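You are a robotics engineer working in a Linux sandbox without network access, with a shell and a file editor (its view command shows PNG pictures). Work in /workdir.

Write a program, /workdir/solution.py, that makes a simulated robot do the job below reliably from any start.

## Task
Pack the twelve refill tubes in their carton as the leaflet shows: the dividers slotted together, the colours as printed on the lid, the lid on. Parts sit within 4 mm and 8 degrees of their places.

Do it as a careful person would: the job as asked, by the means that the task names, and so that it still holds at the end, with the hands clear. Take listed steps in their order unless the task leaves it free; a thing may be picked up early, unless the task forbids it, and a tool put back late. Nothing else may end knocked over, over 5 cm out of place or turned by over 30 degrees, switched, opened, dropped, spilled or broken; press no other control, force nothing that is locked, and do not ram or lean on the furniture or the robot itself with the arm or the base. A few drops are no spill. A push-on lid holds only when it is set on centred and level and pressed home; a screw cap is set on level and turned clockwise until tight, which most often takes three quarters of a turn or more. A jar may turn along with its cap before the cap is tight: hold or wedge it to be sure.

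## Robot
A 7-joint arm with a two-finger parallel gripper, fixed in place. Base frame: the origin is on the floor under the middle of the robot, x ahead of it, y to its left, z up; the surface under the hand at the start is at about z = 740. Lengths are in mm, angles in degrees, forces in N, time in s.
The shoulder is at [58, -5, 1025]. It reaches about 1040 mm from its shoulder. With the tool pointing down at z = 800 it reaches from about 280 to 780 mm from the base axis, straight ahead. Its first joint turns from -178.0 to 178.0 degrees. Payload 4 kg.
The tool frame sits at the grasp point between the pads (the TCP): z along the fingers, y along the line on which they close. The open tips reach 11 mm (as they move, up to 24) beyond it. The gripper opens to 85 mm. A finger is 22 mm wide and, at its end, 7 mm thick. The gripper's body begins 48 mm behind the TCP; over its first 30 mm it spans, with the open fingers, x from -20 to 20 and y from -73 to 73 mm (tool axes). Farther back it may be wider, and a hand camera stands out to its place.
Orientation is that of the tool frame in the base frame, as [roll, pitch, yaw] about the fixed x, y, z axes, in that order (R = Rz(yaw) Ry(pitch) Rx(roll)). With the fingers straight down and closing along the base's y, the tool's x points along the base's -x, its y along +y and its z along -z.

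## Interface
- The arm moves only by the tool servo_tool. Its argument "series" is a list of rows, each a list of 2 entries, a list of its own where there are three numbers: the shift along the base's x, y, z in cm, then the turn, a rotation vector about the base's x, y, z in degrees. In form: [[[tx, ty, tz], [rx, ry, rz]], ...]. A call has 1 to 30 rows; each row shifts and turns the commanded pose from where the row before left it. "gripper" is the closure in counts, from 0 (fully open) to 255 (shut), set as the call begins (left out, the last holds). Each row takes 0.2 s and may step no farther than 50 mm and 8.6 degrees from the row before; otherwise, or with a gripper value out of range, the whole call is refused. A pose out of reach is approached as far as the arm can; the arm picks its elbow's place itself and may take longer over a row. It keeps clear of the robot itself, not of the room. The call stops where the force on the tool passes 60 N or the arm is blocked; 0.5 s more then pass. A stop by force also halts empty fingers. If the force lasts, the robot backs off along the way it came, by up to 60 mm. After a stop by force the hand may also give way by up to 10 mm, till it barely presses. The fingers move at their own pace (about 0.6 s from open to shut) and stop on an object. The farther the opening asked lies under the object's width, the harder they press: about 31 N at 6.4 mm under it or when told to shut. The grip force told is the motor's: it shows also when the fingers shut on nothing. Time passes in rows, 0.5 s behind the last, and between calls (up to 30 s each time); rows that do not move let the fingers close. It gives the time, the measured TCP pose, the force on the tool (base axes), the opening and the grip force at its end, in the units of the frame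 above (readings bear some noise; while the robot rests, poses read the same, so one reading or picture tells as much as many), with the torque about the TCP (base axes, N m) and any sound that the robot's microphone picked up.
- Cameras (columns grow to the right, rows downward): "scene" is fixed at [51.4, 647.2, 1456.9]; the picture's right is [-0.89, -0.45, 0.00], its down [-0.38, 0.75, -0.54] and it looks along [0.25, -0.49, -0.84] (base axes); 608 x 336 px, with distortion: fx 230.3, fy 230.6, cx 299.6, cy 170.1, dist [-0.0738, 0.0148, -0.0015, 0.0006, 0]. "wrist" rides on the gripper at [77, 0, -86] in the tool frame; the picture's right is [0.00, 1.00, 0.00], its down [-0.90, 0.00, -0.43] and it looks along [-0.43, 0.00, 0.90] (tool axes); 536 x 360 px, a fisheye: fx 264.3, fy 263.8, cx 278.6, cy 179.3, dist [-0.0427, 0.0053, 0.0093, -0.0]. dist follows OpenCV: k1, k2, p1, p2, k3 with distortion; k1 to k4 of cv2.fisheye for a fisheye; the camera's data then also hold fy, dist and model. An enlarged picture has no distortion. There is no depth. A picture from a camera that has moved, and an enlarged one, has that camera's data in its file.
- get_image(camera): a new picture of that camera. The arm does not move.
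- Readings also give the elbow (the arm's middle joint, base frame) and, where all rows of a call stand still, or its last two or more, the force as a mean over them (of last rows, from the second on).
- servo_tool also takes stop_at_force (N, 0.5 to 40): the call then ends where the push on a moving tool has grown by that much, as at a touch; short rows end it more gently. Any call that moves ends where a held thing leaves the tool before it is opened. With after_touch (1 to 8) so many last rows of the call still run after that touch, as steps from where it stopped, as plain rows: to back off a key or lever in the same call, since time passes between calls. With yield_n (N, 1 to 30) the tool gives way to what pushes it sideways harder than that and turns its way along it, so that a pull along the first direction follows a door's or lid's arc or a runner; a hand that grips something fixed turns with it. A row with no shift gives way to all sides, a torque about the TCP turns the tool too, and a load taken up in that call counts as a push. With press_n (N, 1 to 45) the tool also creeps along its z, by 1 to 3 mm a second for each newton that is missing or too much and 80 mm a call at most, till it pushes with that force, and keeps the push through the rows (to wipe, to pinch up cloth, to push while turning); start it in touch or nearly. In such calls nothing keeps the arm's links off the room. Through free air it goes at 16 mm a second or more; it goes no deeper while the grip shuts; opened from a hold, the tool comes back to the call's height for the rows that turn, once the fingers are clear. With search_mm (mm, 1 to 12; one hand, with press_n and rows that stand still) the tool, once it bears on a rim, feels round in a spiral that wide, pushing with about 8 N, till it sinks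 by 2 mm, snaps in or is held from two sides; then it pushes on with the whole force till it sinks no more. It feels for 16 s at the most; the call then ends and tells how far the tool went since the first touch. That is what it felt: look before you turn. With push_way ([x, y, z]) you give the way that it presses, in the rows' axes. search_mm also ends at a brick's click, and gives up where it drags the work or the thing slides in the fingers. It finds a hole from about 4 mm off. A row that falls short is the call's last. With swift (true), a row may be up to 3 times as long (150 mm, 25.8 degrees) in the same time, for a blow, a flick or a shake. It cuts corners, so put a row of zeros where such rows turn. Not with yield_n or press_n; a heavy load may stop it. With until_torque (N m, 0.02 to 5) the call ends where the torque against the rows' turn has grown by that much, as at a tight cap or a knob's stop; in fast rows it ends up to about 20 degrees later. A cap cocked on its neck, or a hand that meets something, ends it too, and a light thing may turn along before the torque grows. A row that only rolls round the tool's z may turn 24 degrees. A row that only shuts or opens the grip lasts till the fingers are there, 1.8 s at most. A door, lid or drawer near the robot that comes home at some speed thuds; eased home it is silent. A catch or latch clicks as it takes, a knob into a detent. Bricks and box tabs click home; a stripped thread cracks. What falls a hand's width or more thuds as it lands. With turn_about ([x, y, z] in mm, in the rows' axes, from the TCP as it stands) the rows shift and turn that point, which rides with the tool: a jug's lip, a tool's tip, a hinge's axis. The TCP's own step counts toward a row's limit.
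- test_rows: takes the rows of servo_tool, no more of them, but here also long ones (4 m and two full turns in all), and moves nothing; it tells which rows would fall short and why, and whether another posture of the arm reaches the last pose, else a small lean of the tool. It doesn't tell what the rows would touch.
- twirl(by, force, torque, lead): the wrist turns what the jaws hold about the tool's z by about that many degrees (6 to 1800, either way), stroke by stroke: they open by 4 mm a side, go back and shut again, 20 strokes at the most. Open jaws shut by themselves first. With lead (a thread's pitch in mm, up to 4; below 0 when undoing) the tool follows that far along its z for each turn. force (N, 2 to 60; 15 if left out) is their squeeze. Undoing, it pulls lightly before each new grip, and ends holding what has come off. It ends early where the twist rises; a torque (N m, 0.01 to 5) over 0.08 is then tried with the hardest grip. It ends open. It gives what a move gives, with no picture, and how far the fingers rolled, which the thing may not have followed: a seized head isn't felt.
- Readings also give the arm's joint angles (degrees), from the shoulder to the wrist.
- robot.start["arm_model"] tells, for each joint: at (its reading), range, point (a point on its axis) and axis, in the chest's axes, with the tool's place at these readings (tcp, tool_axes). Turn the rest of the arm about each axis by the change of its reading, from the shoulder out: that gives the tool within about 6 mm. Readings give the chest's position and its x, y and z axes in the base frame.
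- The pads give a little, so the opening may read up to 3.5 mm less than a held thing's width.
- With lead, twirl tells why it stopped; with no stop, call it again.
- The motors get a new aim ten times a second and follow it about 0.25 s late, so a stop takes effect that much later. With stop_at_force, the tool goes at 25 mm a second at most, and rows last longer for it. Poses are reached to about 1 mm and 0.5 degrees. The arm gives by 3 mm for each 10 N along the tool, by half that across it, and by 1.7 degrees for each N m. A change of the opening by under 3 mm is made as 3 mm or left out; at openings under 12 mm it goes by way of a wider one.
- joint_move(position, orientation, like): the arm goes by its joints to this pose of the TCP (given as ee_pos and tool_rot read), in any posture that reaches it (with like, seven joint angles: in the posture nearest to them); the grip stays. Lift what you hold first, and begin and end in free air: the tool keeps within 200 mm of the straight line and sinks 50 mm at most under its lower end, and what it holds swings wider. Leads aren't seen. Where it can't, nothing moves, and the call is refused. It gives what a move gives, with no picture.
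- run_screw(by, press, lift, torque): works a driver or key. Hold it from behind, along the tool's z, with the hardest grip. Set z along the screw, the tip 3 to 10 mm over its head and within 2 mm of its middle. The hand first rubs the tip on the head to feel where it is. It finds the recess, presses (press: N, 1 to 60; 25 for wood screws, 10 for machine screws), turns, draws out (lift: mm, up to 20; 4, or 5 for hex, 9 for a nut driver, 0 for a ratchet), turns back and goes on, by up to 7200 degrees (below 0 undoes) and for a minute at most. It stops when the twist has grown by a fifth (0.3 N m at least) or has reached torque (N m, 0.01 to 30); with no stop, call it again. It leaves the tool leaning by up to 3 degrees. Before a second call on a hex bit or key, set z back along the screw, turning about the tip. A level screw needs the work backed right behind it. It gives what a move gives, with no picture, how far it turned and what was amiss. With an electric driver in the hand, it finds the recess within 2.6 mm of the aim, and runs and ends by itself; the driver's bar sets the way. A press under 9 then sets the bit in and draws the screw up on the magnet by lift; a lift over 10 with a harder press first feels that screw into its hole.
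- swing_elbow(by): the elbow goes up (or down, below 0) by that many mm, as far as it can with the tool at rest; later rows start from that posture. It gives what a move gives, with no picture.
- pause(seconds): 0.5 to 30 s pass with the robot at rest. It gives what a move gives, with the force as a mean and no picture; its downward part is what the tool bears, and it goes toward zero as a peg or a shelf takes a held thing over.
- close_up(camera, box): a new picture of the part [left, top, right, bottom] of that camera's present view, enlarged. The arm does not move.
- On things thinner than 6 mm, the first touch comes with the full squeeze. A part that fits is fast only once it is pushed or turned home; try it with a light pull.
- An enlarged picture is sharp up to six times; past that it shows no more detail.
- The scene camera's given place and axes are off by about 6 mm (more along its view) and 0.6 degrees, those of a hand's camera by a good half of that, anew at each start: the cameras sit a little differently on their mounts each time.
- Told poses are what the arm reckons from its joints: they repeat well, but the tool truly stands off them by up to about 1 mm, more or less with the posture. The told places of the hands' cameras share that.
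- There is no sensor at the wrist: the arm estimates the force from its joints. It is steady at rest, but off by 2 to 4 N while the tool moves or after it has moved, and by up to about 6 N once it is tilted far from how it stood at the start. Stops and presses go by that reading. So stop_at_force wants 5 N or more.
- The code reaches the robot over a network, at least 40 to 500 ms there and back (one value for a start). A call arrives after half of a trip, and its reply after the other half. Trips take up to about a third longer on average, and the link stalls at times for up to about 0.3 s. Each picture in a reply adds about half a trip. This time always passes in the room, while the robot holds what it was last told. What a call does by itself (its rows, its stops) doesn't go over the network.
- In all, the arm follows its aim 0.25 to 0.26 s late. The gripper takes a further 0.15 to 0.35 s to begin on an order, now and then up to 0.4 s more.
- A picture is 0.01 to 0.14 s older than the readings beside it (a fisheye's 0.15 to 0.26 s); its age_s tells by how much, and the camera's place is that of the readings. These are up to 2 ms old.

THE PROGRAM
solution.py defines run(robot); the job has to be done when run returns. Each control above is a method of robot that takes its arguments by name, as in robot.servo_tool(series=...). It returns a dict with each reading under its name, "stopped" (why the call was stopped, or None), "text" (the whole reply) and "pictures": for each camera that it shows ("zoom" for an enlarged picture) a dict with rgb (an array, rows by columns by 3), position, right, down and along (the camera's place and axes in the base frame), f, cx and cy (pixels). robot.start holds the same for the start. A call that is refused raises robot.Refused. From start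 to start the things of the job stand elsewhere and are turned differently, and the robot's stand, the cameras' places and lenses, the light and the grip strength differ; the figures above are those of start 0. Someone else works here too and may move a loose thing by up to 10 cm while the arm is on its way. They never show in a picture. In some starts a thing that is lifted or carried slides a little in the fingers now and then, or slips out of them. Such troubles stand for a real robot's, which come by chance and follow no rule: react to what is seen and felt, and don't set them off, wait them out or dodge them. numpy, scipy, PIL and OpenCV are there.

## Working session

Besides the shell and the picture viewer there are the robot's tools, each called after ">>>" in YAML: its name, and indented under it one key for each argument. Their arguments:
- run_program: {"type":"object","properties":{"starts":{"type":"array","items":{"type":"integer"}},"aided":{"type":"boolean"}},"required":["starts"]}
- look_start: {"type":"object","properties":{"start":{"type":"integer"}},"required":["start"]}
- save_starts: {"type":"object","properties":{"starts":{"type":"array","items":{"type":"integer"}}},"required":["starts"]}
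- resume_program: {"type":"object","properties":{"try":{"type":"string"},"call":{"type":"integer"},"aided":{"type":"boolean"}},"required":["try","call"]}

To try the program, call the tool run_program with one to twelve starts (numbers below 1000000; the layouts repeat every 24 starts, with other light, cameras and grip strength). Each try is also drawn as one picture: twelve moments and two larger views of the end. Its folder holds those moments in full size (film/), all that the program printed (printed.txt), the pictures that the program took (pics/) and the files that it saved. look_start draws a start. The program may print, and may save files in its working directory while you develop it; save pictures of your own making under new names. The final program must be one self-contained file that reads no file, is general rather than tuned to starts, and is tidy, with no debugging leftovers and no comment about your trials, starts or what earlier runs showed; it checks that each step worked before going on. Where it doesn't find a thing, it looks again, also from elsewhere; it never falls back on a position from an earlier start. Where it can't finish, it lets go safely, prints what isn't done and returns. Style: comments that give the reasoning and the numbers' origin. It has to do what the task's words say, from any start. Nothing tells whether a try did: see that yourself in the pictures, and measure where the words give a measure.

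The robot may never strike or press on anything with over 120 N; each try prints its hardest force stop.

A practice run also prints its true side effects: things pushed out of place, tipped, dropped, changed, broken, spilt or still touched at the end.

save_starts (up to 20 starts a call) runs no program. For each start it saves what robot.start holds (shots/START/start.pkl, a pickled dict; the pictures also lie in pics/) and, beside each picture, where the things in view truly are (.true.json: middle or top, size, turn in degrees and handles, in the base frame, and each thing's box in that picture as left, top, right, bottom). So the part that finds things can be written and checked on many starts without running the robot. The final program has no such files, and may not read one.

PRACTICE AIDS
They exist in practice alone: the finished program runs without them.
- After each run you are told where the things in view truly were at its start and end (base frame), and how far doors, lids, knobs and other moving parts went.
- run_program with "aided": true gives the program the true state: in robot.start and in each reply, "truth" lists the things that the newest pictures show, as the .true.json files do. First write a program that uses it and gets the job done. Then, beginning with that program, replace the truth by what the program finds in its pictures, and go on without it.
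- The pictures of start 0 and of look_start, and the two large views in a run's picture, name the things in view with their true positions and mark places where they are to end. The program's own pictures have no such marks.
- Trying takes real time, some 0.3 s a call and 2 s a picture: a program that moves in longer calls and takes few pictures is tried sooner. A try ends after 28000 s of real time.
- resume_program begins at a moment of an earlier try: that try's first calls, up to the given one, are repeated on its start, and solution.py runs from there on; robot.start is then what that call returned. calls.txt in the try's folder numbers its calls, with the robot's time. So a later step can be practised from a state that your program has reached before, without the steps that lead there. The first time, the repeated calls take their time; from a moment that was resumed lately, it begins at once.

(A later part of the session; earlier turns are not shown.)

```bash
cd /workdir; sed -n 1,380p src/i_parts.py
```

```text
# ---------------------------------------------------------------- grips

SLIDES = (0, 11, 22, 33)    # first guesses at how far a part has slid down the 37 mm long pads


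class Grip(Pose):
    """The tool's pose in a part's frame, with the openings at which it holds, comes near and lets go."""

    def __init__(self, pose, width, spread, release):
        super().__init__(pose.p, pose.R)
        self.width, self.spread, self.release = width, spread, release

    def at(self, pose):
        return Grip(pose, self.width, self.spread, self.release)

    def down_to(self, z):
        """Sunk till the hand's lowest corner is at this height of the part."""
        low = min(lowest(hand_boxes(opening), self) for opening in (self.width, self.spread))
        return self.at(self.shifted(UP * (z - low)))


def pinch(at, openings, lean, across=0.0, beyond=0.0):
    """A grip from above that closes along the part's y, with the fingertips `beyond` a point. The hand
    leans by `lean` about that line, and then by `across` about the part's length."""
    axes = turn((across, 0, 0)) @ hand_axes(0, lean)
    return Grip(Pose(at + axes[:, 2] * (beyond - tip_reach(openings[0])), axes), *openings)


# ---------------------------------------------------------------- the things, as the job knows them

def spun(pose, angle):
    return pose.nudged([0, 0, 0, 0, 0, angle])


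def stands(pose):
    return pose.tilt < 10


class Thing:
    """`pose` is where it was last seen and `known` whether it is taken to be there still. In its own
    frame, `shape` is points on it and `body` a box round it."""
    pose = None
    known = packed = lost = False

    def __init__(self, bench):
        self.bench = bench

    def free(self, pose):
        return FLAT

    def match(self, sights, guess, free=None):
        """Fits it in the three nearest sights; gives what `fit` gives."""
        sights = sorted((s for s in sights if s.sees(guess(self.shape[::5])).mean() > 0.1),
                        key=lambda s: np.linalg.norm(s.pose.p - guess.p))[:3] or sights[:1]
        # The first search spans 5 mm to each side, which is less than the way to any like edge.
        span = np.clip(5 * sights[0].focal[0] / np.linalg.norm(sights[0].pose.p - guess.p), 4, 10)
        pose, agree, visible = fit(sights, self.outline, guess, free or self.free(guess), (span, 4, 2))
        LOG('  fit', self.name, guess.local(pose.p), turn_of(guess.R.T @ pose.R), agree, visible, self.plausible(agree, visible))
        return pose, agree, visible

    def best_match(self, sights, guesses, free=None):
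        return max((self.match(sights, guess, free) for guess in guesses), key=lambda match: match[1].sum())

    def confirm(self, sights, guess, free=None):
        """The pose fitted from a guess; None if the sights do not bear it out."""
        pose, agree, visible = self.match(sights, guess, free)
        return pose if self.plausible(agree, visible) else None

    def has_left(self, sight):
        """Whether a picture from close by, which may show little of it, speaks against its pose."""
        far = np.linalg.norm(self.pose.p - sight.pose.p)
        before = [tube.corners() for tube in self.bench.loose() if tube.known and np.linalg.norm(tube.pose.p - sight.pose.p) < far]
        pose, agree, visible = self.match([sight.without(before)], self.pose)
        if self.plausible(agree, visible):
            return np.linalg.norm(pose.p - self.pose.p) > 4
        return visible.sum() >= 15 and agree.sum() < 0.35 * visible.sum()

    def note(self, pose):
        """Takes a new pose, the same way round as before, or None for 'not there'."""
        self.known = pose is not None
        if pose:
            self.pose = spun(pose, 180) if self.pose and pose.R[:, 0] @ self.pose.R[:, 0] < 0 else pose
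            self.lost = False

    def now(self):
        return self.bench.carton.pose * self.place if self.packed else self.pose

    def corners(self, pose=None, margin=0.0):
        return (pose or self.now())(box_corners(self.body[0, 0] - margin, self.body[0, 1] + margin))

    def covers(self, point):
        return self.pose is not None and bool((np.abs(self.pose.local(point)) < self.body[0, 1])[:2].all())


class Carton(Thing):
    name = "carton"
    outline = staticmethod(carton_outline)
    body = np.array([[CARTON * (-1, -1, 0), CARTON]])
    shape = np.vstack([rectangle(RIM[0] + d, RIM[1] + d, CARTON[2], 3) for d in (-1, 1.5)]
                      + [rectangle(*RIM, z, 6) for z in (58, 45, 30, 15)]
                      + [line((-130, v, FLOOR + DIVIDER_HEIGHT), (130, v, FLOOR + DIVIDER_HEIGHT)) for v in (-43, 43)])

    @staticmethod
    def plausible(agree, visible):
        """A side and an end fix it; a rim in front of a lit wall may not show."""
        sharp = agree >= np.maximum(7, 0.5 * visible)
        return agree.sum() >= max(25, 0.55 * visible.sum()) and sharp[:2].any() and sharp[2:].any()

    def search(self, sights, plan):
        """At first the camera is not calibrated, so each sight is tried alone and at any distance. Later a
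        divider can pass for an end, so both ends have to show."""
        guess, score = search_carton(sights, plan, self.bench.table)
        LOG('search carton', guess, score)
        if self.pose:
            pose, agree, visible = self.best_match(sights, [self.pose, guess])
            self.note(pose if self.plausible(agree, visible) and agree[2:].min() >= 10 else None)
        elif score > 0.15:
            pose = next(filter(None, (self.confirm([sight], guess, LEVEL) for sight in sights[::-1])), None)
            self.note(pose and Pose((*pose.p[:2], guess.p[2]), pose.R))

    def has_left(self, sight):
        """From so near the rim may be too dim to trace, but the mat must not show within it."""
        inside = self.pose(sheet_of(*RIM - 8, CARTON[2]))
        mat = sample(sight.fields["mat"], sight.project(inside))[sight.sees(inside)]
        pose = self.confirm([sight], self.pose)
        LOG('has left', len(mat), mat.sum() / max(len(mat), 1))
        return np.linalg.norm(pose.p - self.pose.p) > 4 if pose else mat.sum() > 0.08 * len(mat)

    def hides(self, points, eye):
        """Whether the way from each point to the eye passes a wall before it has risen to the rim."""
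        points, eye = self.pose.local(points), self.pose.local(eye)
        rise = (eye - points) * np.maximum(CARTON[2] - points[..., 2:], 0) / np.maximum(eye[2] - points[..., 2:], 1)
        foot, middle, top = ((np.abs(points + share * rise)[..., :2] < RIM).all(-1) for share in (0, 0.5, 1))
        return (foot != middle) | (foot != top)

    def fills(self, points):
        """Whether each point is within 3 mm of a wall's face, or in a packed divider."""
        local = self.pose.local(points)
        filled = (np.abs((RIM - np.abs(local[..., :2])).min(-1)) < 4.5) & (local[..., 2] < CARTON[2])
        for divider in self.bench.dividers:
            if divider.packed:
                own = divider.place.local(local)
                filled |= ((divider.body[0, 0] - 2 * ACROSS < own) & (own < divider.body[0, 1] + 2 * ACROSS)).all(-1)
        return filled


class Leaflet(Thing):
    shape = (sheet_of(LEAFLET[0] + 5, LEAFLET[1] / 2, 0, 12) + (0, LEAFLET[1] / 2, 0)) @ turn((90 - LEAFLET[2], 0, 0)).T
    body = np.array([[shape.min(0), shape.max(0)]])

    def search(self, sights, plan):
        bench = self.bench
        pose, score = search_leaflet(sights, plan, bench.table, bench.reach.polar(bench.carton.pose.p)[1])
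        LOG('search leaflet', pose, score)
        self.note(pose if score > 0.5 else None)


class Rack(Thing):
    """Its frame is level with the tops of its dividers; it is found by them."""

    def __init__(self, bench, half_length, half_width):
        super().__init__(bench)
        self.body = np.array([[(-half_length, -half_width, -RACKED), (half_length, half_width, RACK_HEIGHT - RACKED)]])
        self.shape = np.vstack([sheet_of(half_length, half_width, RACK_HEIGHT - RACKED, 4),
                                rectangle(half_length, half_width, RACK_HEIGHT / 2 - RACKED)])

    def dividers(self):
        return [divider for divider in self.bench.dividers if divider.rack is self and divider.racked]

    def refresh(self, sights):
        """Brings it up to date, if the sights show it; it is light, and a mishap may have shifted it."""
        if self.pose and any(sight.sees(self.pose(self.shape * (1, 1, 0))).mean() > 0.9 for sight in sights):
            racked = self.dividers()
            for divider in racked:
                divider.note(divider.confirm(sights, divider.pose))
            if not racked:
                plan = Plan(self.pose.p, 200, 1.5)
                pose, score = search_rack(sights, plan, self.bench.table, self.body[0, 1, :2], self.bench.inset(plan.xy) > -35)
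                LOG('search rack', pose, score)
                self.note(pose if score > 0.6 else self.pose)
            elif not all(divider.known for divider in racked):
                self.search(sights, Plan(self.pose.p, 250))

    def search(self, sights, plan):
        """Looks for all the dividers that are left in it at once, which tells them from any other line."""
        bench, racked = self.bench, self.dividers()
        half_length, slots = racked[0].half_length, np.array([d.slot for d in racked])
        others = [(thing.pose, thing.body[0, 1]) for thing in bench.dividers + [bench.carton, bench.lid]
                  if thing.known and not thing.packed and thing not in racked]
        yaws = np.arange(-90, 90, 200 / half_length) + (self.pose.yaw if self.pose else 0)
        guess, score = search_dividers(sights, plan, bench.table, half_length, slots - slots.mean(), yaws, others)
        LOG('search', racked[0].name, guess, score)
        for divider, slot in zip(racked, slots - slots.mean()):
            divider.note(divider.confirm(sights, guess.nudged([0, slot, 0, 0, 0, 0])) if score > 0.3 else None)


class Part(Thing):
    """A thing to be packed. `places` are where its kind goes, in the carton's frame, and `play` how far off
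    it can be while in one. The fingers may be made to let go `drop` short of it, and a touch that comes
    earlier than `leeway` means that it has missed. When it falls it ends near one of its `postures`, and
    no farther off than `strays_by`."""
    place = None
    look_from, strays_by = 10.0, 250.0

    def turns(self, pose):
        """The turns about its own z that leave it the same."""
        return (0, 180)

    def settled(self, grip):
        """The grip as it is once the fingers have closed."""
        return grip

    def depth_to_spare(self, grip):
        """How far short of a grip the fingers may be stopped, by something lying beside it, and still take it."""
        return 0.0

    def approach(self, pose, grip):
        """The way from which the hand comes for the last 30 mm."""
        return UP

    def is_ready(self):
        return stands(self.pose)

    def astray(self):
        """Out of its usual place, where it may be in the way or be upset."""
        return not self.is_ready() or self.bench.carton.covers(self.pose.p)

    def rank(self, place):
        """Parts nearest the carton go first, so that none is carried over the others."""
        return np.linalg.norm(self.pose.p - self.bench.carton.pose.p)

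    def off(self, place):
        return np.abs((self.bench.carton.pose * place).local(self.pose.p))

    def sits(self, place):
        return self.known and self.pose.tilt < 3 and (self.off(place) < self.play).all()

    def tops(self):
        """Points that fingertips may rest over to slide it along, each with a cost."""
        return [(0.0, self.pose(self.body[0].mean(0)))]

    def strokes(self, shift):
        """Ways to slide it, as (cost, the hand's axes, the stroke). The hand leans outward for more reach, or
        away from what the part is drawn off."""
        towards = self.bench.reach.polar(self.pose.p)[1], bearing(-shift)
        for yaw, (lean, toward) in product(range(0, 360, 15), [(0, 0), *product(range(10, 61, 10), towards)]):
            yield 0.5 * lean, hand_axes(bearing(shift) + yaw, lean, toward), shift

    def asides(self):
        """Poses to let go of it in when nothing better can be reached, to be taken anew from where it falls."""
        return []

    def in_hand(self, sight, believed):
        """Where it is in the fingers, if a picture tells that better than the way it was taken."""
        return None

    def face_shown(self, eyes):
        return 1.0

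    def bared(self, sight):
        """A copy of the sight without the things that look like it."""
        return sight.without([thing.corners(margin=1.0) for thing in self.lookalikes()
                              if thing is not self and thing.pose and not thing.lost])

    def grounded(self, pose, within):
        """On the table or the carton's floor, unless it is higher than that by more than `within`."""
        gap = lowest(self.body, pose) - self.bench.table - FLOOR * self.bench.carton.covers(pose.p)
        return pose.shifted(-UP * gap) if gap < within else pose

    def search_fallen(self, sights, look_round):
        self.search_places(sights)
        if not self.known:
            self.search_anyhow(sights, look_round)

    def search_places(self, sights):
        """It may have fallen into one of the carton's free places."""
        for place in self.places:
            if not self.known and not self.bench.packed_at(place):
                self.note(self.confirm(sights, self.bench.carton.pose * place))

    def search_anyhow(self, sights, look_round):
        """Looks for it in any pose: first in these sights, then from close by."""
        bench = self.bench
        guesses, score = hunt([self.bared(sight) for sight in sights], self, bench.carton)
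        LOG('hunt', self.name, *guesses[:1], score)
        if score < 0.25:
            return
        sights = look_round(guesses[0](self.body[0].mean(0)), 45)
        for rack in bench.racks:
            rack.refresh(sights)
        sights = [self.bared(sight) for sight in sights]
        guesses, score = hunt(sights, self, bench.carton)
        LOG('hunt', self.name, *guesses[:1], score)
        if score > 0.3:
            pose, agree, visible = self.best_match(sights, guesses, FREE)
            kept = self.likeness(sights, pose) / score
            LOG('fallen', pose, agree, visible, kept)
            if agree.sum() >= max(30, 0.5 * visible.sum()) and kept > 0.6:
                self.note(self.grounded(self.at_rest(sights, pose), 4))

    def likeness(self, sights, pose):
        return likeness(sights, self, self.bench.carton, pose.p[None], pose.R[None])[0]


class Divider(Part):
    """`slot` is its offset across its rack."""
    FACES, EDGES = (DIVIDER_THICKNESS, 17.0, 12.0), (DIVIDER_HEIGHT, 49.0, 46.0)
    SHORT_PLACES = [Pose.flat(u, 0, FLOOR + DIVIDER_HEIGHT, 90) for u in PITCH * np.arange(-2, 3)]
    play = (20, 3, 3)           # the walls fix it lengthwise, and hide its ends
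    drop, leeway = 22.0, 30.0   # on a groove's mouth it would stop 40 short
    postures = [turn((tilt, 0, 0)) for tilt in (90, 45, 0)]
    colour = "plate"

    def __init__(self, bench, rack, half_length, slot):
        super().__init__(bench)
        self.rack, self.half_length, self.slot = rack, half_length, slot
        self.body = np.array([[(-half_length, -1.5, -DIVIDER_HEIGHT), (half_length, 1.5, 0)]])
        self.shape = np.vstack([rectangle(half_length, 1.5, z) for z in np.linspace(0, -DIVIDER_HEIGHT, 6)])
        if half_length == SHORT:
            self.name, self.places = "short divider", self.SHORT_PLACES
            self.notches, self.holds = line((0, 0, -3), (0, 0, 3 - NOTCH), 2), (0, -20, 20)
        else:
            self.name, self.places, self.look_from = "long divider", [Pose(UP * (FLOOR + DIVIDER_HEIGHT))], 60.0
            self.notches = np.vstack([line((u, 0, 3 - DIVIDER_HEIGHT), (u, 0, -3 - NOTCH), 2) for u in PITCH * np.arange(-2, 3)])
            self.holds = PITCH * np.array([-0.5, 0.5, -1.5, 1.5])

    def outline(self, sight, pose):
        """In the carton the walls hide the ends."""
        if pose.tilt > 0.1:
            return plate_outline(self.half_length, sight, pose, self.bench.carton)
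        return divider_outline(self.half_length)[:2 if self.bench.carton.covers(pose.p) else 4]

    def confirm(self, sights, guess, free=None):
        """An end that is not found may lie beyond the search, and the other be a false one; so it is tried shifted."""
        match = self.match(sights, guess, free)
        if self.plausible(*match[1:]) and (match[1][2:] < 0.5 * match[2][2:]).any():
            match = self.best_match(sights, [match[0].nudged([x, 0, 0, 0, 0, 0]) for x in (0, -6, 6, -12, 12)], free)
        return match[0] if self.plausible(*match[1:]) else None

    @staticmethod
    def plausible(agree, visible):
        return agree[:2].sum() >= max(12, 0.6 * visible[:2].sum()) and (agree[2:].sum() >= 3 or visible[2:].sum() < 5)

    @property
    def racked(self):
        """Unless it has been taken out, or was seen elsewhere."""
        if self.packed or self.lost or self is self.bench.held:
            return False
        return not self.pose or self.is_ready() and abs(self.pose.p[2] - self.bench.table - RACKED) < 3

    def note(self, pose):
        """One in its rack tells where that is, unless it has fallen in, maybe into another slot."""
        fell = self.lost
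        super().note(pose)
        if pose and self.racked:
            if self.rack.pose and self.pose.R[:, 0] @ self.rack.pose.R[:, 0] < 0:
                self.pose = spun(self.pose, 180)
            if fell:
                self.slot = RACK_PITCH * round(self.rack.pose.local(self.pose.p)[1] / RACK_PITCH)
            else:
                self.rack.note(self.pose.nudged([0, -self.slot, 0, 0, 0, 0]))

    def in_slot(self):
        return self.rack.pose.nudged([0, self.slot, 0, 0, 0, 0])

    def is_ready(self):
        return self.pose.tilt < 0.1

    def astray(self):
        return not self.racked

    def search(self, sights, plan):
        """The edge of one that lies looks like the top of one that stands; after a fall its face has to show too."""
        if self.racked:
            self.rack.search(sights, plan)
            return
        pose = self.confirm(sights, self.in_slot() if self.lost else self.pose)
        self.note(None if pose and self.lost and self.likeness([self.bared(s) for s in sights], pose) < 0.3 else pose)
```

```bash
cd /workdir; sed -n 381,720p src/i_parts.py
```

```text
    def search_fallen(self, sights, look_round):
        """In a groove its face hardly shows, so it is only taken to be there if it is seen nowhere else."""
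        self.search_anyhow(sights, look_round)
        self.search_places(sights)

    def lookalikes(self):
        """Tubes too, as they may stand in front of it; packed dividers show only thin edges."""
        return [part for part in self.bench.parts if not part.packed] + [self.bench.leaflet]

    def bared(self, sight):
        """In front of the carton it shows only by its hue, which is 0.06 to 0.15 yellower than the walls'."""
        card, hue = sight.fields["card"], sight.fields["hue"]
        carton = sight.clear - sight.without([self.bench.carton.corners()]).clear
        walls = np.percentile(np.append(hue[carton * card > 0.5], 0.5), 40)
        share = np.maximum(1 - carton, ramp(hue - walls, 0.03, 0.08))
        sight = super().bared(sight)
        sight.fields = {**sight.fields, "plate": share * card, "lit plate": share * sight.fields["lit card"]}
        return sight

    def probes(self, eyes):
        """Card inside its border, and none 3.5 mm beside that as each eye sees it, even edge on."""
        inside, outside = [], []
        for points, along, out in borders(self.half_length, self.half_length / 4):
            beside = unit(np.cross(along, eyes - points))
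            inside.append(points - 3 * out)
            outside.append(points + 3.5 * beside * np.sign(beside @ out)[..., None])
        return [("plate", np.vstack(inside), 0.55), ("plate", np.concatenate(outside, -2), -0.45)]

    def face_shown(self, eyes):
        return np.abs(unit(eyes - self.body[0].mean(0))[:, 0, 1]) + 0.02

    def at_rest(self, sights, pose):
        """Upright if it nearly is, for it does not turn over and stand. Else turned so that the notches are
        where they show; and flat if it nearly is or that fits about as well, since the pictures tell its slope
        to about 10 degrees only."""
        ways = pose, pose.nudged([0, 0, -DIVIDER_HEIGHT, 0, 180, 0])
        if min(way.tilt for way in ways) < 7:
            pose = min(ways, key=lambda way: way.tilt)
            upright, racked = Pose.flat(*pose.p, pose.yaw), self.bench.table + RACKED
            return Pose.flat(*pose.p[:2], racked, pose.yaw) if abs(pose.p[2] - racked) < 4 else upright
        notches = np.vstack([way(self.notches) for way in ways])
        pose = min(ways, key=lambda way: sum(sample(s.fields["lit plate"], s.project(way(self.notches))).sum()
                                             for s in sights if s.sees(notches).mean() > 0.7))
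        middle = self.body[0].mean(0)
        axes = aligning(pose.R[:, 1] * np.sign(pose.R[2, 1]), UP) @ pose.R
        flat, agree, _ = self.match(sights, self.grounded(Pose(pose(middle) - axes @ middle, axes), 8))
        level = abs(pose.R[2, 1]) > np.cos(np.radians(12))
        return flat if level or agree.sum() > 0.85 * self.match(sights, pose, FREE)[1].sum() else pose

    def grips(self, pose):
        """By the faces, as deep as the rack allows, for it may slide, or less deep where another lies against
        it; the long one over a cell, between two notches."""
        if pose.tilt > 0.1:
            yield from self.odd_grips
            return
        for x, lean, across in product(self.holds, range(-40, 41, 8), range(-9, 10, 3)):
            grip = pinch((x, 0, 0), self.FACES, lean, across)
            for shy in (0, 6, 13, 20) if abs(lean) <= 16 and not across else (0,):
                cost = 0.2 * abs(lean) + 4 * abs(across) + 0.15 * abs(x) + 1.5 * shy
                yield cost, grip.down_to(RACK_HEIGHT - RACKED + 0.5 + shy)

    @cached_property
    def odd_grips(self):
        """One that leans is taken by its faces, from any side where it stands out, with the tips 5 mm or more
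        inside its border; one that lies, by its long edges, beside the notches. Where the tips cannot pass its
        lower face, flat ones would climb over the 3 mm edge; so the hand leans, and takes it with their corners."""
        grips, length, ends = [], self.half_length, (13 - self.half_length, self.half_length - 13)
        entries = [*product((0, *ends), (0, -DIVIDER_HEIGHT)), *product((-length, length), DIVIDER_HEIGHT * np.array([0, -0.5, -1]))]
        for (x, z), lean, depth in product(entries, range(-180, 180, 20), (22, 14, 8)):
            entry = Pose((x, 0, z), turn((0, lean, 0)))
            if (np.abs(entry(-UP * depth) - self.body[0].mean(0)) < (length - 5, 1, DIVIDER_HEIGHT / 2 - 5)).all():
                for across in (0, -10, 10, -20, 20):
                    grip = pinch(-UP * depth, (DIVIDER_THICKNESS, 17.0 + abs(across) / 2, 12.0), 0, across)
                    grips.append((0.15 * abs(lean) + 0.3 * abs(across) + 22 - depth, grip.at(entry * grip)))
        face = Pose((0, 0, -DIVIDER_HEIGHT / 2), turn((-90, 0, 0)))
        for x, yaw in product([x for x in (*self.holds, *ends) if x], (0, 180)):
            edgewise = [(0.3 * abs(lean) + 0.5 * abs(across),
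                         pinch((x, 0, 0), self.EDGES, lean, across, 6.5 + 20 * np.tan(np.radians(abs(across)))))
                        for lean, across in product((0, -20, 20, -40, 40), (0, -15, 15))]
            edgewise += [(15 + 0.8 * abs(abs(lean) - 45), pinch((x, 0, 0), self.EDGES, lean).down_to(-2.0))
                         for lean in (-45, 45, -35, 35, -25, 25)]
            grips += [(cost + 4 * abs(x) / length, grip.at(spun(face, yaw) * grip)) for cost, grip in edgewise]
        return [(cost, grip) for cost, grip in grips if clearance(hand_boxes(grip.width)[8:], grip, self.shape) > 3]

    def tops(self):
        spots = product((0, -self.half_length / 2, self.half_length / 2), (0, -10, 10, -20, 20))
        return [(0.2 * abs(x) + 0.3 * abs(z), self.pose((x, 0, z - DIVIDER_HEIGHT / 2))) for x, z in spots]

    def settled(self, grip):
        """Held by the faces, it lines up with the pads, however they stood."""
        if grip.width > DIVIDER_THICKNESS:
            return grip
        axes = aligning(grip.R[:, 1] * np.sign(grip.R[1, 1]), ACROSS) @ grip.R
        tips = grip(UP * tip_reach(grip.width)) * (1, 0, 1)
        return grip.at(Pose(tips - axes[:, 2] * tip_reach(grip.width), axes))

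    def depth_to_spare(self, grip):
        """Stopped by its top edge, they would be the whole depth short."""
        return -lowest(hand_boxes(grip.width), grip) - 10 if self.is_ready() else 0.0

    def approach(self, pose, grip):
        """Straight up out of a slot; else along the fingers, and in its own plane if they take it by the faces."""
        if pose.tilt < 0.1:
            return UP
        return -pose.R @ unit(grip.R[:, 2] * (1, grip.width > DIVIDER_THICKNESS, 1))

    def clear_of_all(self, poses):
        points = self.bench.obstacles(self)
        return [pose for pose in poses
                if clearance(self.body, pose, points) > 20 and self.bench.inset(self.corners(pose)).min() > 0]

    def asides(self):
        """Flat, or with one edge on the table and leaning so far that it falls flat."""
        poses = []
        for spot, yaw, (slope, roll) in product(self.bench.free_spots(self, 3), range(0, 360, 45),
                                                [(0, 0), *product([55], range(0, 360, 45))]):
            axes = turn((0, 0, yaw)) @ turn((90 - slope, 0, 0)) @ turn((0, roll, 0))
            poses.append(self.grounded(Pose(spot - axes @ self.body[0].mean(0), axes), np.inf))
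        return self.clear_of_all(poses)

    def rests(self):
        """Standing on its edge where there is room, else in its slot; and, on the way there from lying flat,
        leaning at 45 degrees on a rack and past its corner."""
        bench, slope, props = self.bench, 45.0, []
        stood = self.clear_of_all(Pose.flat(*spot[:2], bench.table + DIVIDER_HEIGHT, yaw)
                                  for spot, yaw in product(bench.free_spots(self, 10), range(0, 180, 30)))
        for rack, side, end in product(bench.racks, (0, 90, 180, 270), (-1, 1)):
            along, out = np.abs(rack.body[0, 1] @ turn((0, 0, side)))[:2]
            if rack.known and along > self.half_length / 2:
                x = end * max(along + 36 - self.half_length, 0)
                edge = spun(rack.pose, side).nudged([x, out, RACK_HEIGHT - RACKED, 90 - slope, 0, 0])
                props.append(edge.nudged([0, 1.5, DIVIDER_HEIGHT - RACK_HEIGHT / np.sin(np.radians(slope)), 0, 0, 0]))
        return stood[:15] or [self.in_slot()], [pose for pose in props if bench.inset(self.corners(pose)).min() > -15]


class Tube(Part):
    play = (9, 9, 3)
    drop, leeway = 34.0, 36.0   # on the dividers it would stop 40 short
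    postures, strays_by = [turn((0, 90, 0))], np.inf
    body = np.array([[(-TUBE_RADIUS, -TUBE_RADIUS, -TUBE_HEIGHT / 2), (TUBE_RADIUS, TUBE_RADIUS, TUBE_HEIGHT / 2)]])
    shape = np.vstack([ring(TUBE_RADIUS, 32) + UP * z for z in (30, 18, 6, -6, -18, -30)] + [ring(8, 8) + UP * 30])
    places = [Pose((dot[0], np.sign(dot[1]) * ROW, FLOOR + TUBE_HEIGHT / 2)) for dot in lid_dots()]

    def __init__(self, bench, colour):
        super().__init__(bench)
        self.colour, self.name = colour, colour + " tube"

    def free(self, pose):
        return UPRIGHT if stands(pose) else FLAT

    def outline(self, sight, pose):
        """In a cell only the cap shows."""
        carton = self.bench.carton
        in_cell = stands(pose) and carton.covers(pose.p) and pose.p[2] < carton.pose.p[2] + TUBE_HEIGHT
        return tube_outline(self.colour, sight, pose)[:1 if in_cell else 3]

    @staticmethod
    def plausible(agree, visible):
        """Glare may hide the cap's edge, and another tube the foot."""
        if agree[1:].sum() >= max(20, 0.85 * visible[1:].sum()):
            return True
        return agree.sum() >= max(8, 0.5 * visible.sum()) and agree[0] >= 0.25 * visible[0]

    def search(self, sights, plan):
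        """Brings all loose tubes of this colour up to date, as far as the sights show the plan's square."""
        bench = self.bench
        tubes = [tube for tube in bench.loose(self.colour) if tube is not bench.held]
        # The lid's dots and a lying tube can look like a standing one.
        blinds = [bench.carton, bench.lid]
        lying = [tube.pose.p for tube in tubes if tube.known and not stands(tube.pose)]
        found = [self.confirm(sights, guess) for guess in search_tubes(sights, plan, bench.table, self.colour)
                 if not any(thing.known and thing.covers(guess.p) for thing in blinds)
                 and all(np.linalg.norm(guess.p - p) > 45 for p in lying)]
        found, unseen = [pose for pose in found if pose], []
        for tube in tubes:
            same = [pose for pose in found if tube.known and np.linalg.norm(pose.p - tube.pose.p) < 20]
            found = [pose for pose in found if pose not in same]
            if same:
                tube.note(same[0])
                continue
            if tube.known and plan.covers(tube.pose.p) and any(s.sees(tube.pose(tube.shape)).all() for s in sights):
                seen = tube.confirm(sights, tube.pose)
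                tube.note(seen)
                if seen:
                    continue
            unseen.append(tube)
        # A tube more than expected is one that was lost, or else one that came here from out of sight.
        for pose in found:
            if unseen:
                tube = min(unseen, key=lambda t: t.known * 1000 + (np.linalg.norm(t.pose.p - pose.p) if t.pose else 500))
                if tube.lost and not tube.surely_stands(sights, pose):
                    continue
                if not tube.known or np.linalg.norm(tube.pose.p - pose.p) < 130:
                    tube.note(pose)
                    unseen.remove(tube)

    def surely_stands(self, sights, pose):
        """One that fell may lean on something with its cap where a standing one's would be; its foot tells."""
        _, agree, visible = self.match(sights, pose)
        return agree[1:].sum() >= max(10, 0.7 * visible[1:].sum())

    def in_hand(self, sight, believed):
        """Only after a clear slide, and only if both cap and foot show: one alone leaves its distance open."""
        pose, agree, _ = self.best_match([sight], [believed.shifted(-UP * slide) for slide in SLIDES], SHIFT)
        return pose if agree[0] >= 4 and agree[1:2].sum() >= 8 and np.linalg.norm(pose.p - believed.p) > 7 else None

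    def note(self, pose):
        """How a standing one is turned does not matter."""
        super().note(Pose(pose.p) if pose and stands(pose) else pose)

    def lookalikes(self):
        return [tube for tube in self.bench.tubes if tube.colour == self.colour] + [self.bench.lid, self.bench.leaflet]

    def probes(self, eyes):
        """The pale base tells its foot from its cap."""
        coloured = np.vstack([ring(12, 6) + UP * z for z in (-19, -4, 11, 26)])
        return [(self.colour, coloured, 0.77), ("base", ring(9, 6) - UP * 27, 0.23)]

    def at_rest(self, sights, pose):
        """With its y level, so that the fingers close level too."""
        y = unit(np.cross(UP, pose.R[:, 2]) + 1e-6)
        return Pose(pose.p, np.column_stack([np.cross(y, pose.R[:, 2]), y, pose.R[:, 2]]))

    def turns(self, pose):
        return range(0, 360, 10) if stands(pose) or pose.tilt > 170 else (0, 180)

    def grips(self, pose):
        """Deep, for it may slide by 23 mm; by the cap alone where there is no room for that. A lying one is
        taken with the hand leaning toward its cap, so that it can be stood up with a lean the other way; one
        that is upside down is taken from its foot, to be laid down."""
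        width = 2 * TUBE_RADIUS
        if stands(pose):
            for depth, lean in product((28, 18, 11, 6), range(0, 51, 10)):
                grip = pinch(UP * (TUBE_HEIGHT / 2 - depth), (width, 48.0 if depth > 11 else 37.0, 36.5), lean)
                yield 0.3 * lean + 28 - depth, grip
        else:
            for z, lean, spread in product((0, 12, -12), range(-180, 180, 10), (48.0, 38.0)):
                grip = pinch(UP * z, (width, spread, 40.0), lean, 0, 6)
                yield 0.2 * abs(abs(lean) - 45) + 0.2 * abs(z) + 0.5 * (48 - spread), grip

    def settled(self, grip):
        """Held from its foot, it is taken to be turned so that the fingers will close level when it lies."""
        square = wrap(90 - bearing(grip.R[:, 1]), 180) if grip.R[2, 2] > 0 else 0
        return grip.at(Pose.flat(0, 0, 0, square) * grip)

    def rank(self, place):
        """Far ones are held askew, which the carton's middle leaves more room for than its ends."""
        return self.bench.reach.polar(self.pose.p)[0] * (1 if abs(place.p[0]) > 2.2 * PITCH else -1)

    def tops(self):
        return [(0.0, self.pose.p + UP * (TUBE_HEIGHT / 2 if stands(self.pose) else TUBE_RADIUS))]

    def strokes(self, shift):
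        """A standing one tips over unless the fingers bear on the trailing side of its cap. So their width lies
        along the stroke and leans by 3 degrees into it; any lean for reach goes across it."""
        if not stands(self.pose):
            yield from super().strokes(shift)
            return
        for aside, across, flip in product(range(-48, 49, 12), range(-15, 16, 3), (0, 180)):
            way = bearing(shift) + aside
            axes = turn(across * heading(way)) @ hand_axes(way + flip, 3, way)
            yield 0.5 * abs(aside) + abs(across), axes, heading(way) * (shift @ heading(way))

    def rests(self):
        """Standing on a free spot; and, on the way there, lying with the cap toward the robot."""
        spots = self.bench.free_spots(self)
        return ([Pose(spot + UP * TUBE_HEIGHT / 2) for spot in spots],
                [Pose(spot + UP * TUBE_RADIUS, turn((0, 0, self.bench.reach.polar(spot)[1] + by)) @ self.postures[0])
                 for spot, by in product(spots, (180, 135, -135))])


class Lid(Part):
    name = "lid"
    play = (4, 4, 2.5)
    drop, leeway = 0.0, 14.0    # on the rim it would stop 24 short
    look_from = 25.0
    postures = [np.eye(3)]
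    colour = "dot"
    outline = staticmethod(lid_outline)
    body = np.array([[(-LID[0], -LID[1], -LID[2]), (LID[0], LID[1], 0)]])
    shape = np.vstack([sheet_of(*LID[:2], 0, 8), rectangle(*LID[:2], -14), sheet_of(*BAR[:2], BAR[2], 4)])
    places = [Pose(UP * (CARTON[2] + 2.5))]
    colours = home = None

    @staticmethod
    def plausible(agree, visible):
        """Shifted by one dot it would match as well, but for the dots at one end."""
        shown = np.flatnonzero(visible >= 8)
        return agree.sum() >= max(30, 0.6 * visible.sum()) and (agree[shown] < 0.25 * visible[shown]).sum() < 2

    def search(self, sights, plan):
        guess, score = search_lid(sights, plan, self.bench.table + LID[2], np.arange(0, 180, 4))
        LOG('search lid', guess, score)
        self.note(self.confirm(sights, guess) if score > 0.4 else None)
        if self.known:
            self.home, self.colours = self.pose, self.colours or read_lid(sights, self.pose)
            self.known = self.colours is not None

    def is_ready(self):
        return True

    def tops(self):
        """Beside the handle, on the robot's side."""
        spots = self.pose([(0, -42, 0), (0, 42, 0), (-90, 0, 0), (90, 0, 0)])
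        return [(0.0, min(spots, key=lambda spot: self.bench.reach.polar(spot)[0]))]

    def in_hand(self, sight, believed):
        """It may have slid, and its bar may have turned square with pads that leaned."""
        closing = believed.R.T @ sight.tool.R[:, 1]
        bar = Pose(UP * (BAR[2] - 5))
        square = believed * bar.nudged([0, 0, 0, np.degrees(np.arctan(closing[2] / closing[1])), 0, 0]) * bar.inverse()
        guesses = [pose.shifted(-UP * slide) for pose in (believed, square) for slide in SLIDES[:3]]
        pose, agree, visible = self.best_match([sight], guesses, FREE)
        return pose if self.plausible(agree, visible) else None

    def lookalikes(self):
        return [tube for tube in self.bench.loose() if tube.known] + [self.bench.leaflet]

    def probes(self, eyes):
        return [("dot", np.vstack([dot + ring(8, 3) for dot in lid_dots()]), 0.67),
                ("white", np.vstack([dot + ring(21, 8)[1::4] for dot in lid_dots()]), 0.33)]

    def at_rest(self, sights, pose):
        return pose if pose.R[2, 2] > 0 else pose.nudged([0, 0, 0, 180, 0, 0])

    def turns(self, pose):
        """Either way round only if the print reads the same both ways."""
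        return (0, 180) if self.colours == self.colours[::-1] else (0,)

    def grips(self, pose):
        """Across the handle's bar, with the tips 2 mm over the lid."""
        for x, yaw, lean, across in product((0, -20, 20), {0, 180} - set(self.turns(pose)[1:]), range(-40, 41, 10), range(-35, 36, 7)):
            grip = pinch((x, 0, 0), (2 * BAR[1], 34.0, 30.0), lean, across).down_to(2.0)
            # Leaning across, the pads are to be centred on the bar, not their tips.
            off = grip.p[1] + grip.R[1, 2] * (BAR[2] - 5 - grip.p[2]) / grip.R[2, 2]
            yield 0.2 * abs(lean) + 0.6 * abs(across) + 0.2 * abs(x), grip.at(Pose.flat(0, 0, 0, yaw) * grip.shifted((0, -off, 0)))

    def rests(self):
        return [self.home], []
```

```bash
cd /workdir; cat src/j_bench.py
```

```text
# ---------------------------------------------------------------- what is on the table, and ways between

class Bench:
    """What is known of the table and the hand's load, and the poses and ways that keep the hand clear."""

    def __init__(self, reach):
        self.reach, self.table = reach, TABLE
        self.carton, self.leaflet, self.lid = Carton(self), Leaflet(self), Lid(self)
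        self.racks = Rack(self, 28.0, 79.0), Rack(self, 71.5, 18.0)
        self.dividers = [Divider(self, self.racks[0], SHORT, k * RACK_PITCH) for k in range(-2, 3)]
        self.dividers.append(Divider(self, self.racks[1], LONG, 0.0))
        self.tubes = [Tube(self, colour) for colour in COLOURS for _ in range(4)]
        self.parts = self.dividers + self.tubes + [self.lid]
        self.bare = self.brink = None
        self.held = self.grip = None
        self.forget_mishaps()

    def forget_mishaps(self):
        """They tell of the present part only: room to add over the carton, grips that failed, places where it stuck."""
        self.headroom, self.misses, self.stuck = 0.0, [], []

    def loose(self, colour=None):
        return [tube for tube in self.tubes if colour in (None, tube.colour) and not tube.packed]

    def packed_at(self, place):
        return any(part.packed and part.place is place for part in self.parts)

    def obstacles(self, *without):
        """Points on all else; a thing that is missed in a picture may yet be where it was."""
        things = [thing for thing in self.parts + [self.carton, self.leaflet, *self.racks]
                  if thing.pose and not thing.lost and thing not in (self.held, *without)]
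        return np.vstack([np.zeros((0, 3))] + [thing.now()(thing.shape) for thing in things])

    def note_mat(self, sights, plan):
        """Its outline, drawn in by 20 mm, and the bare spots in easy reach where something could be set down."""
        mat = plan.mean_under(plan.colour(sights, self.table, "mat"), sheet_of(30, 30), 0) > 0.8
        self.brink = ConvexHull(plan.xy[mat]).equations
        spots = plan.xy[::8, ::8][mat[::8, ::8]]
        self.bare = np.array([(*xy, self.table) for xy in spots if 400 < self.reach.polar(xy)[0] < 600]).reshape(-1, 3)

    def inset(self, points):
        """How far each point is inside that outline."""
        return -(points[..., :2] @ self.brink[:, :2].T + self.brink[:, 2]).max(-1)

    def free_spots(self, part, count=4):
        """The bare spots with most room, up to the 100 mm that a leaning hand needs; near ones first."""
        room = cKDTree(self.obstacles(part)[:, :2]).query(self.bare[:, :2])[0].clip(0, 100)
        spots = []
        for spot in self.bare[np.argsort(np.linalg.norm(self.bare - self.carton.pose.p, axis=1) / 8 - room)]:
            if len(spots) < count and all(np.linalg.norm(spot - other) > 60 for other in spots):
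                spots.append(spot)
        return spots

    def room(self, tool, opening, points):
        """The gap from the points to the hand and to the space between its pads; the fingertips may just
        touch the table."""
        boxes = hand_boxes(opening)
        boxes[[0, 1], 0, 1] *= -1
        near = points[np.linalg.norm(points - tool((0, 0, -90)), axis=1) < 200]
        return min(clearance(boxes, tool, near), lowest(boxes, tool) - self.table + 2)

    def skyline(self, *without):
        """The height of the carton's rim, or of a part that has fallen on it."""
        high = [part for part in self.parts if part.pose and part.pose.p[2] > self.table + RACKED + 3
                and not (part.packed or part.lost) and part not in (self.held, *without)]
        return max([self.table + CARTON[2] + self.headroom] + [part.pose(part.shape)[:, 2].max() for part in high])

    def raised(self, tool, opening, part=None, grip=None):
        """The pose straight above at which the hand passes 18 mm over the skyline, and its load 32 mm,
        as that may slide down by 23."""
        low = lowest(hand_boxes(opening), tool) - 18
        if part:
            low = min(low, lowest(part.body, tool * grip.inverse()) - 32)
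        return tool.shifted(UP * max(self.skyline(part) - low, 0))

    def lifted(self, tool, opening):
        """The same, with what the hand holds now."""
        return self.raised(tool, opening, self.held, self.grip)

    def strain(self, *tools):
        """A cost for postures near the arm's limits, infinite beyond them."""
        cost = 0.0
        for tool in tools:
            if not self.reach.allows(tool):
                return np.inf
            spare, _, twist, bend, roll = self.reach.posture(tool)
            cost = max(cost, (roll / 105) ** 4 + (twist / 70) ** 4 + 0.15 * max(25 - spare, 0) + 0.3 * max(25 - bend, 0))
        return cost

    def way_in(self, part, pose, grip):
        """Where the hand looks at a part from, where it begins the last stretch, and where it grips."""
        tool = pose * grip
        near = tool.shifted(30 * part.approach(pose, grip))
        return self.raised(near, grip.spread).shifted(UP * part.look_from), near, tool

    def around(self, part):
        """What the hand has to keep clear of when it takes a part; a racked one's grips allow for the rack."""
        return self.obstacles(part, *[part.rack] if isinstance(part, Divider) and part.racked else [])

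    def best_take(self, part, pose, grip, points, limit):
        """From which side to apply a grip, as (cost, grip); (limit, None) if no side costs less."""
        options = []
        for angle in part.turns(pose):
            turned = grip.at(Pose.flat(0, 0, 0, angle) * grip)
            if (pose * turned).R[2, 2] < -0.4 and self.reach.allows(pose * turned):
                way = self.way_in(part, pose, turned)
                missed = sum(np.exp(-apart(way[2], miss) / 30) for miss in self.misses)
                if missed < 2.2 or part.is_ready():     # a fallen one is better moved than tried a fourth time
                    cost = self.strain(*way, self.raised(way[2], grip.width, part, turned)) + 16 * missed
                    options.append((cost, turned, way))
        best = (limit, None)
        for cost, turned, way in sorted(options, key=lambda option: option[0]):
            if cost >= best[0]:
                break
            gap = min(self.room(tool, grip.spread, points) for tool in way[1:])
            cost += 1.5 * max(7 - gap, 0)
            if gap > 0.5 and cost < best[0]:
                best = (cost, turned)
        return best

    def best_put(self, part, grip, targets, drop, limit=np.inf):
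        """How to set a held part on one of the targets, as (cost, the target as the part is turned for it, the
        height over it, `drop` at most, at which the fingers still have room to open)."""
        points, options = self.obstacles(part), []
        for target in targets:
            for turned in (spun(target, angle) for angle in part.turns(target)):
                if self.reach.allows(turned * grip):
                    options.append((self.strain(turned * grip, self.raised(turned * grip, grip.width, part, grip)), turned))
        best = (limit, None, None)
        for cost, target in sorted(options, key=lambda option: option[0]):
            def fits(height):
                return self.room((target * grip).shifted(UP * height), grip.release, points) > 1.5
            heights = [height for height in np.arange(drop, -0.1, -1) if cost + 0.5 * height < best[0]]
            if heights and fits(heights[0]):
                height = heights[bisect_left(heights, True, key=lambda height: not fits(height)) - 1]
                best = (cost + 0.5 * height, target, height)
        return best

    def plan(self, part, pose, targets, drop):
        """The grip that serves best both to take the part from a pose and to put it on one of the targets."""
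        points = self.around(part) if pose is part.pose else self.obstacles(part)
        least, best = np.inf, None
        for cost, grip in sorted(part.grips(pose), key=lambda option: option[0]):
            if cost >= least:
                break
            taking, turned = self.best_take(part, pose, grip, points, least - cost)
            if turned:
                putting, target, _ = self.best_put(part, part.settled(turned), targets, drop, least - cost - taking)
                if target:
                    least, best = cost + taking + putting, turned
        LOG('plan', part.name, pose, least, best and np.round(lean_and_yaw(best.R)[0]), best and best.p)
        return best

    def rests(self, part):
        """Lists of places to set a part down, each with the drop it allows: first those from which it can be
        packed, then those from which it can be brought to the first, then any."""
        ready, halfway = part.rests()
        yield ready, 1.0
        points = self.obstacles(part)
        yield [pose for pose in halfway if clearance(part.body, pose, points) > -1 and self.plan(part, pose, ready, 1.0)], 9.0
        yield part.asides(), 9.0

    def frees(self, part, shift):
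        """Whether the part could be gripped and lifted after a shift. A flat divider may have slid under one that
        overhangs its rack, and would lift that out."""
        pose, points = part.pose.shifted(shift), self.obstacles(part)
        over = [other.pose(other.shape) for other in self.dividers if other.racked and other.pose and other is not part]
        if over and np.ptp(part.corners()[:, 2]) < 8 and clearance(part.body, pose.shifted(UP * 12), np.vstack(over)) < 3:
            return False
        return any(self.best_take(part, pose, grip, points, np.inf)[1] for _, grip in part.grips(pose))

    def best_touch(self, part, shift):
        """The hand's pose with its shut tips on top of a part, and the stroke that it can make from there toward
        the shift; (None, None) if there is none."""
        points, own, boxes, best = self.obstacles(part), part.pose(part.shape), hand_boxes(0), (np.inf, None, None)
        options = [(off + cost, top, *way) for (off, top), (cost, *way) in product(part.tops(), part.strokes(shift))]
        for cost, top, axes, stroke in sorted(options, key=lambda option: option[0]):
            tool = Grip(Pose(top - axes[:, 2] * tip_reach(0), axes), 0, 0, 0).down_to(top[2])
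            if cost >= best[0] or min(self.room(tool.shifted(UP * 12 + by), 0, points) for by in (0, stroke)) < 0:
                continue
            while clearance(boxes, tool, own) < -0.5:
                tool = tool.shifted(UP)
            gap = min(self.room(pose, 0, points) for pose in (tool, tool.shifted(stroke)))
            cost += self.strain(tool, tool.shifted(stroke), self.raised(tool, 0)) + 1.5 * max(7 - gap, 0)
            if gap > 0.5 and cost < best[0]:
                best = (cost, tool, stroke)
        return best[1:]

    def gap_after(self, part, shift, points):
        """The room round a part after a shift; None if it would run into something or come near the table's edge."""
        gaps = [clearance(part.body, part.pose.shifted(share * shift), points) for share in np.linspace(0, 1, 8)]
        centre = part.corners().mean(0)
        if min(gaps) > min(gaps[0], 5) - 2 and self.inset(centre + shift) > min(self.inset(centre), 25) - 1:
            return gaps[-1]
        return None

    def on_rack(self, part):
        return any(clearance(rack.body, rack.pose, part.pose(part.shape)) < 4 for rack in self.racks if rack.pose)

    def ways_out(self, part):
        """Level shifts to drag a part by: first those that free it, and of them those toward room and easy reach.
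        A rack that it touches may come along, and has to stay within 50 mm."""
        points, centre, options = self.obstacles(part), part.corners().mean(0), []
        for length, angle in product((30,) if self.on_rack(part) else (70, 30), range(0, 360, 15)):
            shift = length * heading(self.carton.pose.yaw + angle)
            gap = self.gap_after(part, shift, points)
            if gap is not None:
                options.append((abs(self.reach.polar(centre + shift)[0] - 550) * length / 70 - min(gap, 40) - length, shift))
        shifts = [shift for _, shift in sorted(options, key=lambda option: option[0])]
        yield from (shift for shift in shifts[:12] if self.frees(part, shift))
        yield from shifts

    def best_shove(self, part):
        """Where the shut fingertips begin and end a push on a fallen divider's end; None if there is no room.
        Best is a push that frees it, as by a finger's width past its neighbours; then one that takes it right
        off what it lies on."""
        points, own, boxes = self.obstacles(part), part.pose(part.shape), hand_boxes(0)
        azimuth, best = self.reach.polar(part.pose.p)[1], (np.inf, None)
        for side, length in product((-1, 1), (15, 27, 110)):
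            way, end = unit(side * part.pose.R[:, 0] * (1, 1, 0)), part.pose((-side * part.half_length, 0, -DIVIDER_HEIGHT / 2))
            if self.gap_after(part, way * length, points) is None:
                continue
            worth = 15 if length > 100 else 0 if self.frees(part, way * length) else 60 - length
            leans = [(0, 0), *product((20, 40), (azimuth, bearing(way) - 90, bearing(way) + 90))]
            for aside, low, yaw, (lean, toward) in product((0, -8, 8, -16, 16), (12, 6, 1), range(0, 360, 90), leans):
                axes = hand_axes(bearing(way) + yaw, lean, toward)
                tips = end + aside * np.cross(UP, way)
                tool = Grip(Pose(tips - axes[:, 2] * tip_reach(0), axes), 0, 0, 0).down_to(end[2] - low)
                cost = worth + 0.3 * (abs(aside) + lean - low) + self.strain(tool, tool.shifted(way * length), self.raised(tool, 0))
                if cost < best[0] and clearance(boxes, tool, own) < -3:
                    back = next(by for by in range(100) if clearance(boxes, tool.shifted(-way * by), own) > 0)
                    path = [tool.shifted(way * (by - back)) for by in np.linspace(-6, length, 8)]
                    gap = min(self.room(pose, 0, points) for pose in path)
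                    if gap > 1 and cost + max(5 - gap, 0) < best[0]:
                        best = (cost + max(5 - gap, 0), (path[0], path[-1]))
        LOG('shove', part.pose, best[0], *(best[1] or ()))
        return best[1]

    def gap_to_all(self, opening):
        """A function that gives, for a raised pose of the hand, the gap that it and its load keep to all else."""
        part, grip = self.held, self.grip
        points = self.obstacles(part)
        tall = points[points[:, 2] > self.table + CARTON[2] + 5]

        def gap(tool):
            load = clearance(part.body, tool * grip.inverse(), tall) if part else np.inf
            return min(self.room(tool, opening, points), load)
        return gap

    def outlook(self, radius, azimuth):
        """The hand's pose for a wide view. The camera looks 25 degrees back along the hand; the lean swings it
        outward. Nearer than 380 mm the upper arm would stand upright, where joints 1 and 3 line up; higher, or
        farther to the left, the forearm would meet the post on the robot's stand."""
        azimuth = np.clip(azimuth, -110, 100)
        lean, height = (np.interp(radius, (380, 540), span) for span in ((0, 35), (280, 320)))
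        return Pose(self.reach.point(max(radius, 380), azimuth, self.table + height), hand_axes(azimuth, lean, azimuth))

    def viewpoint(self, sights):
        """A new place near the last sight's from which a side and an end of the carton will show past the load."""
        sight, gap = sights[-1], self.gap_to_all(sights[-1].opening)
        rims = [self.carton.pose(edges.points) for edges in carton_outline()]

        def cost(shift):
            seen = [sight.sees(rim - shift).sum() for rim in rims]
            return np.linalg.norm(shift) / 15 - min(sum(seen[:2]), 50) - 3 * min(max(seen[2:]), 20)

        ticks = range(-180, 181, 30)
        spots = (sight.tool.shifted(shift) for shift in sorted(product(ticks, ticks, (0, 40)), key=cost))
        return next((spot for spot in spots if all(np.linalg.norm(spot.p - s.tool.p) > 50 for s in sights)
                     and self.reach.allows(spot, 3) and gap(spot) > 12), sight.tool)

    def way_across(self, arm, start, end):
        """Poses between two raised ones; drawn in toward the robot where the leaflet is in the way, and higher
        where a leaning hand would come into line with the forearm."""
        gap = self.gap_to_all(arm.opening)

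        def detour(tool, inward, upward):
            radius, azimuth = self.reach.polar(tool.p)
            height = max(tool.p[2], min(tool.p[2] + upward, self.table + 320))
            return Pose(self.reach.point(max(radius - inward, min(radius, 420)), azimuth, height), tool.R)

        wanted, ways = min(15.0, gap(start), gap(end)) - 1, []
        for by in sorted(product((0, 50, 100, 170, 250), (0, 70, 150, 230)), key=sum):
            a, b = detour(start, *by), detour(end, *by)
            poses = [self.lifted(tool, arm.opening) for tool in arm.way(a, b)]
            if any(by):
                poses = arm.way(start, a, arc=False) + poses + arm.way(b, end, arc=False)
            fault = sum(not self.reach.allows(tool, 3) for tool in poses) + max(wanted - min(map(gap, poses)), 0)
            ways.append((fault, poses))
            if not fault:
                break
        if min(w[0] for w in ways): LOG('way fault', [round(float(w[0]), 1) for w in ways])
        return min(ways, key=lambda way: way[0])[1]
```

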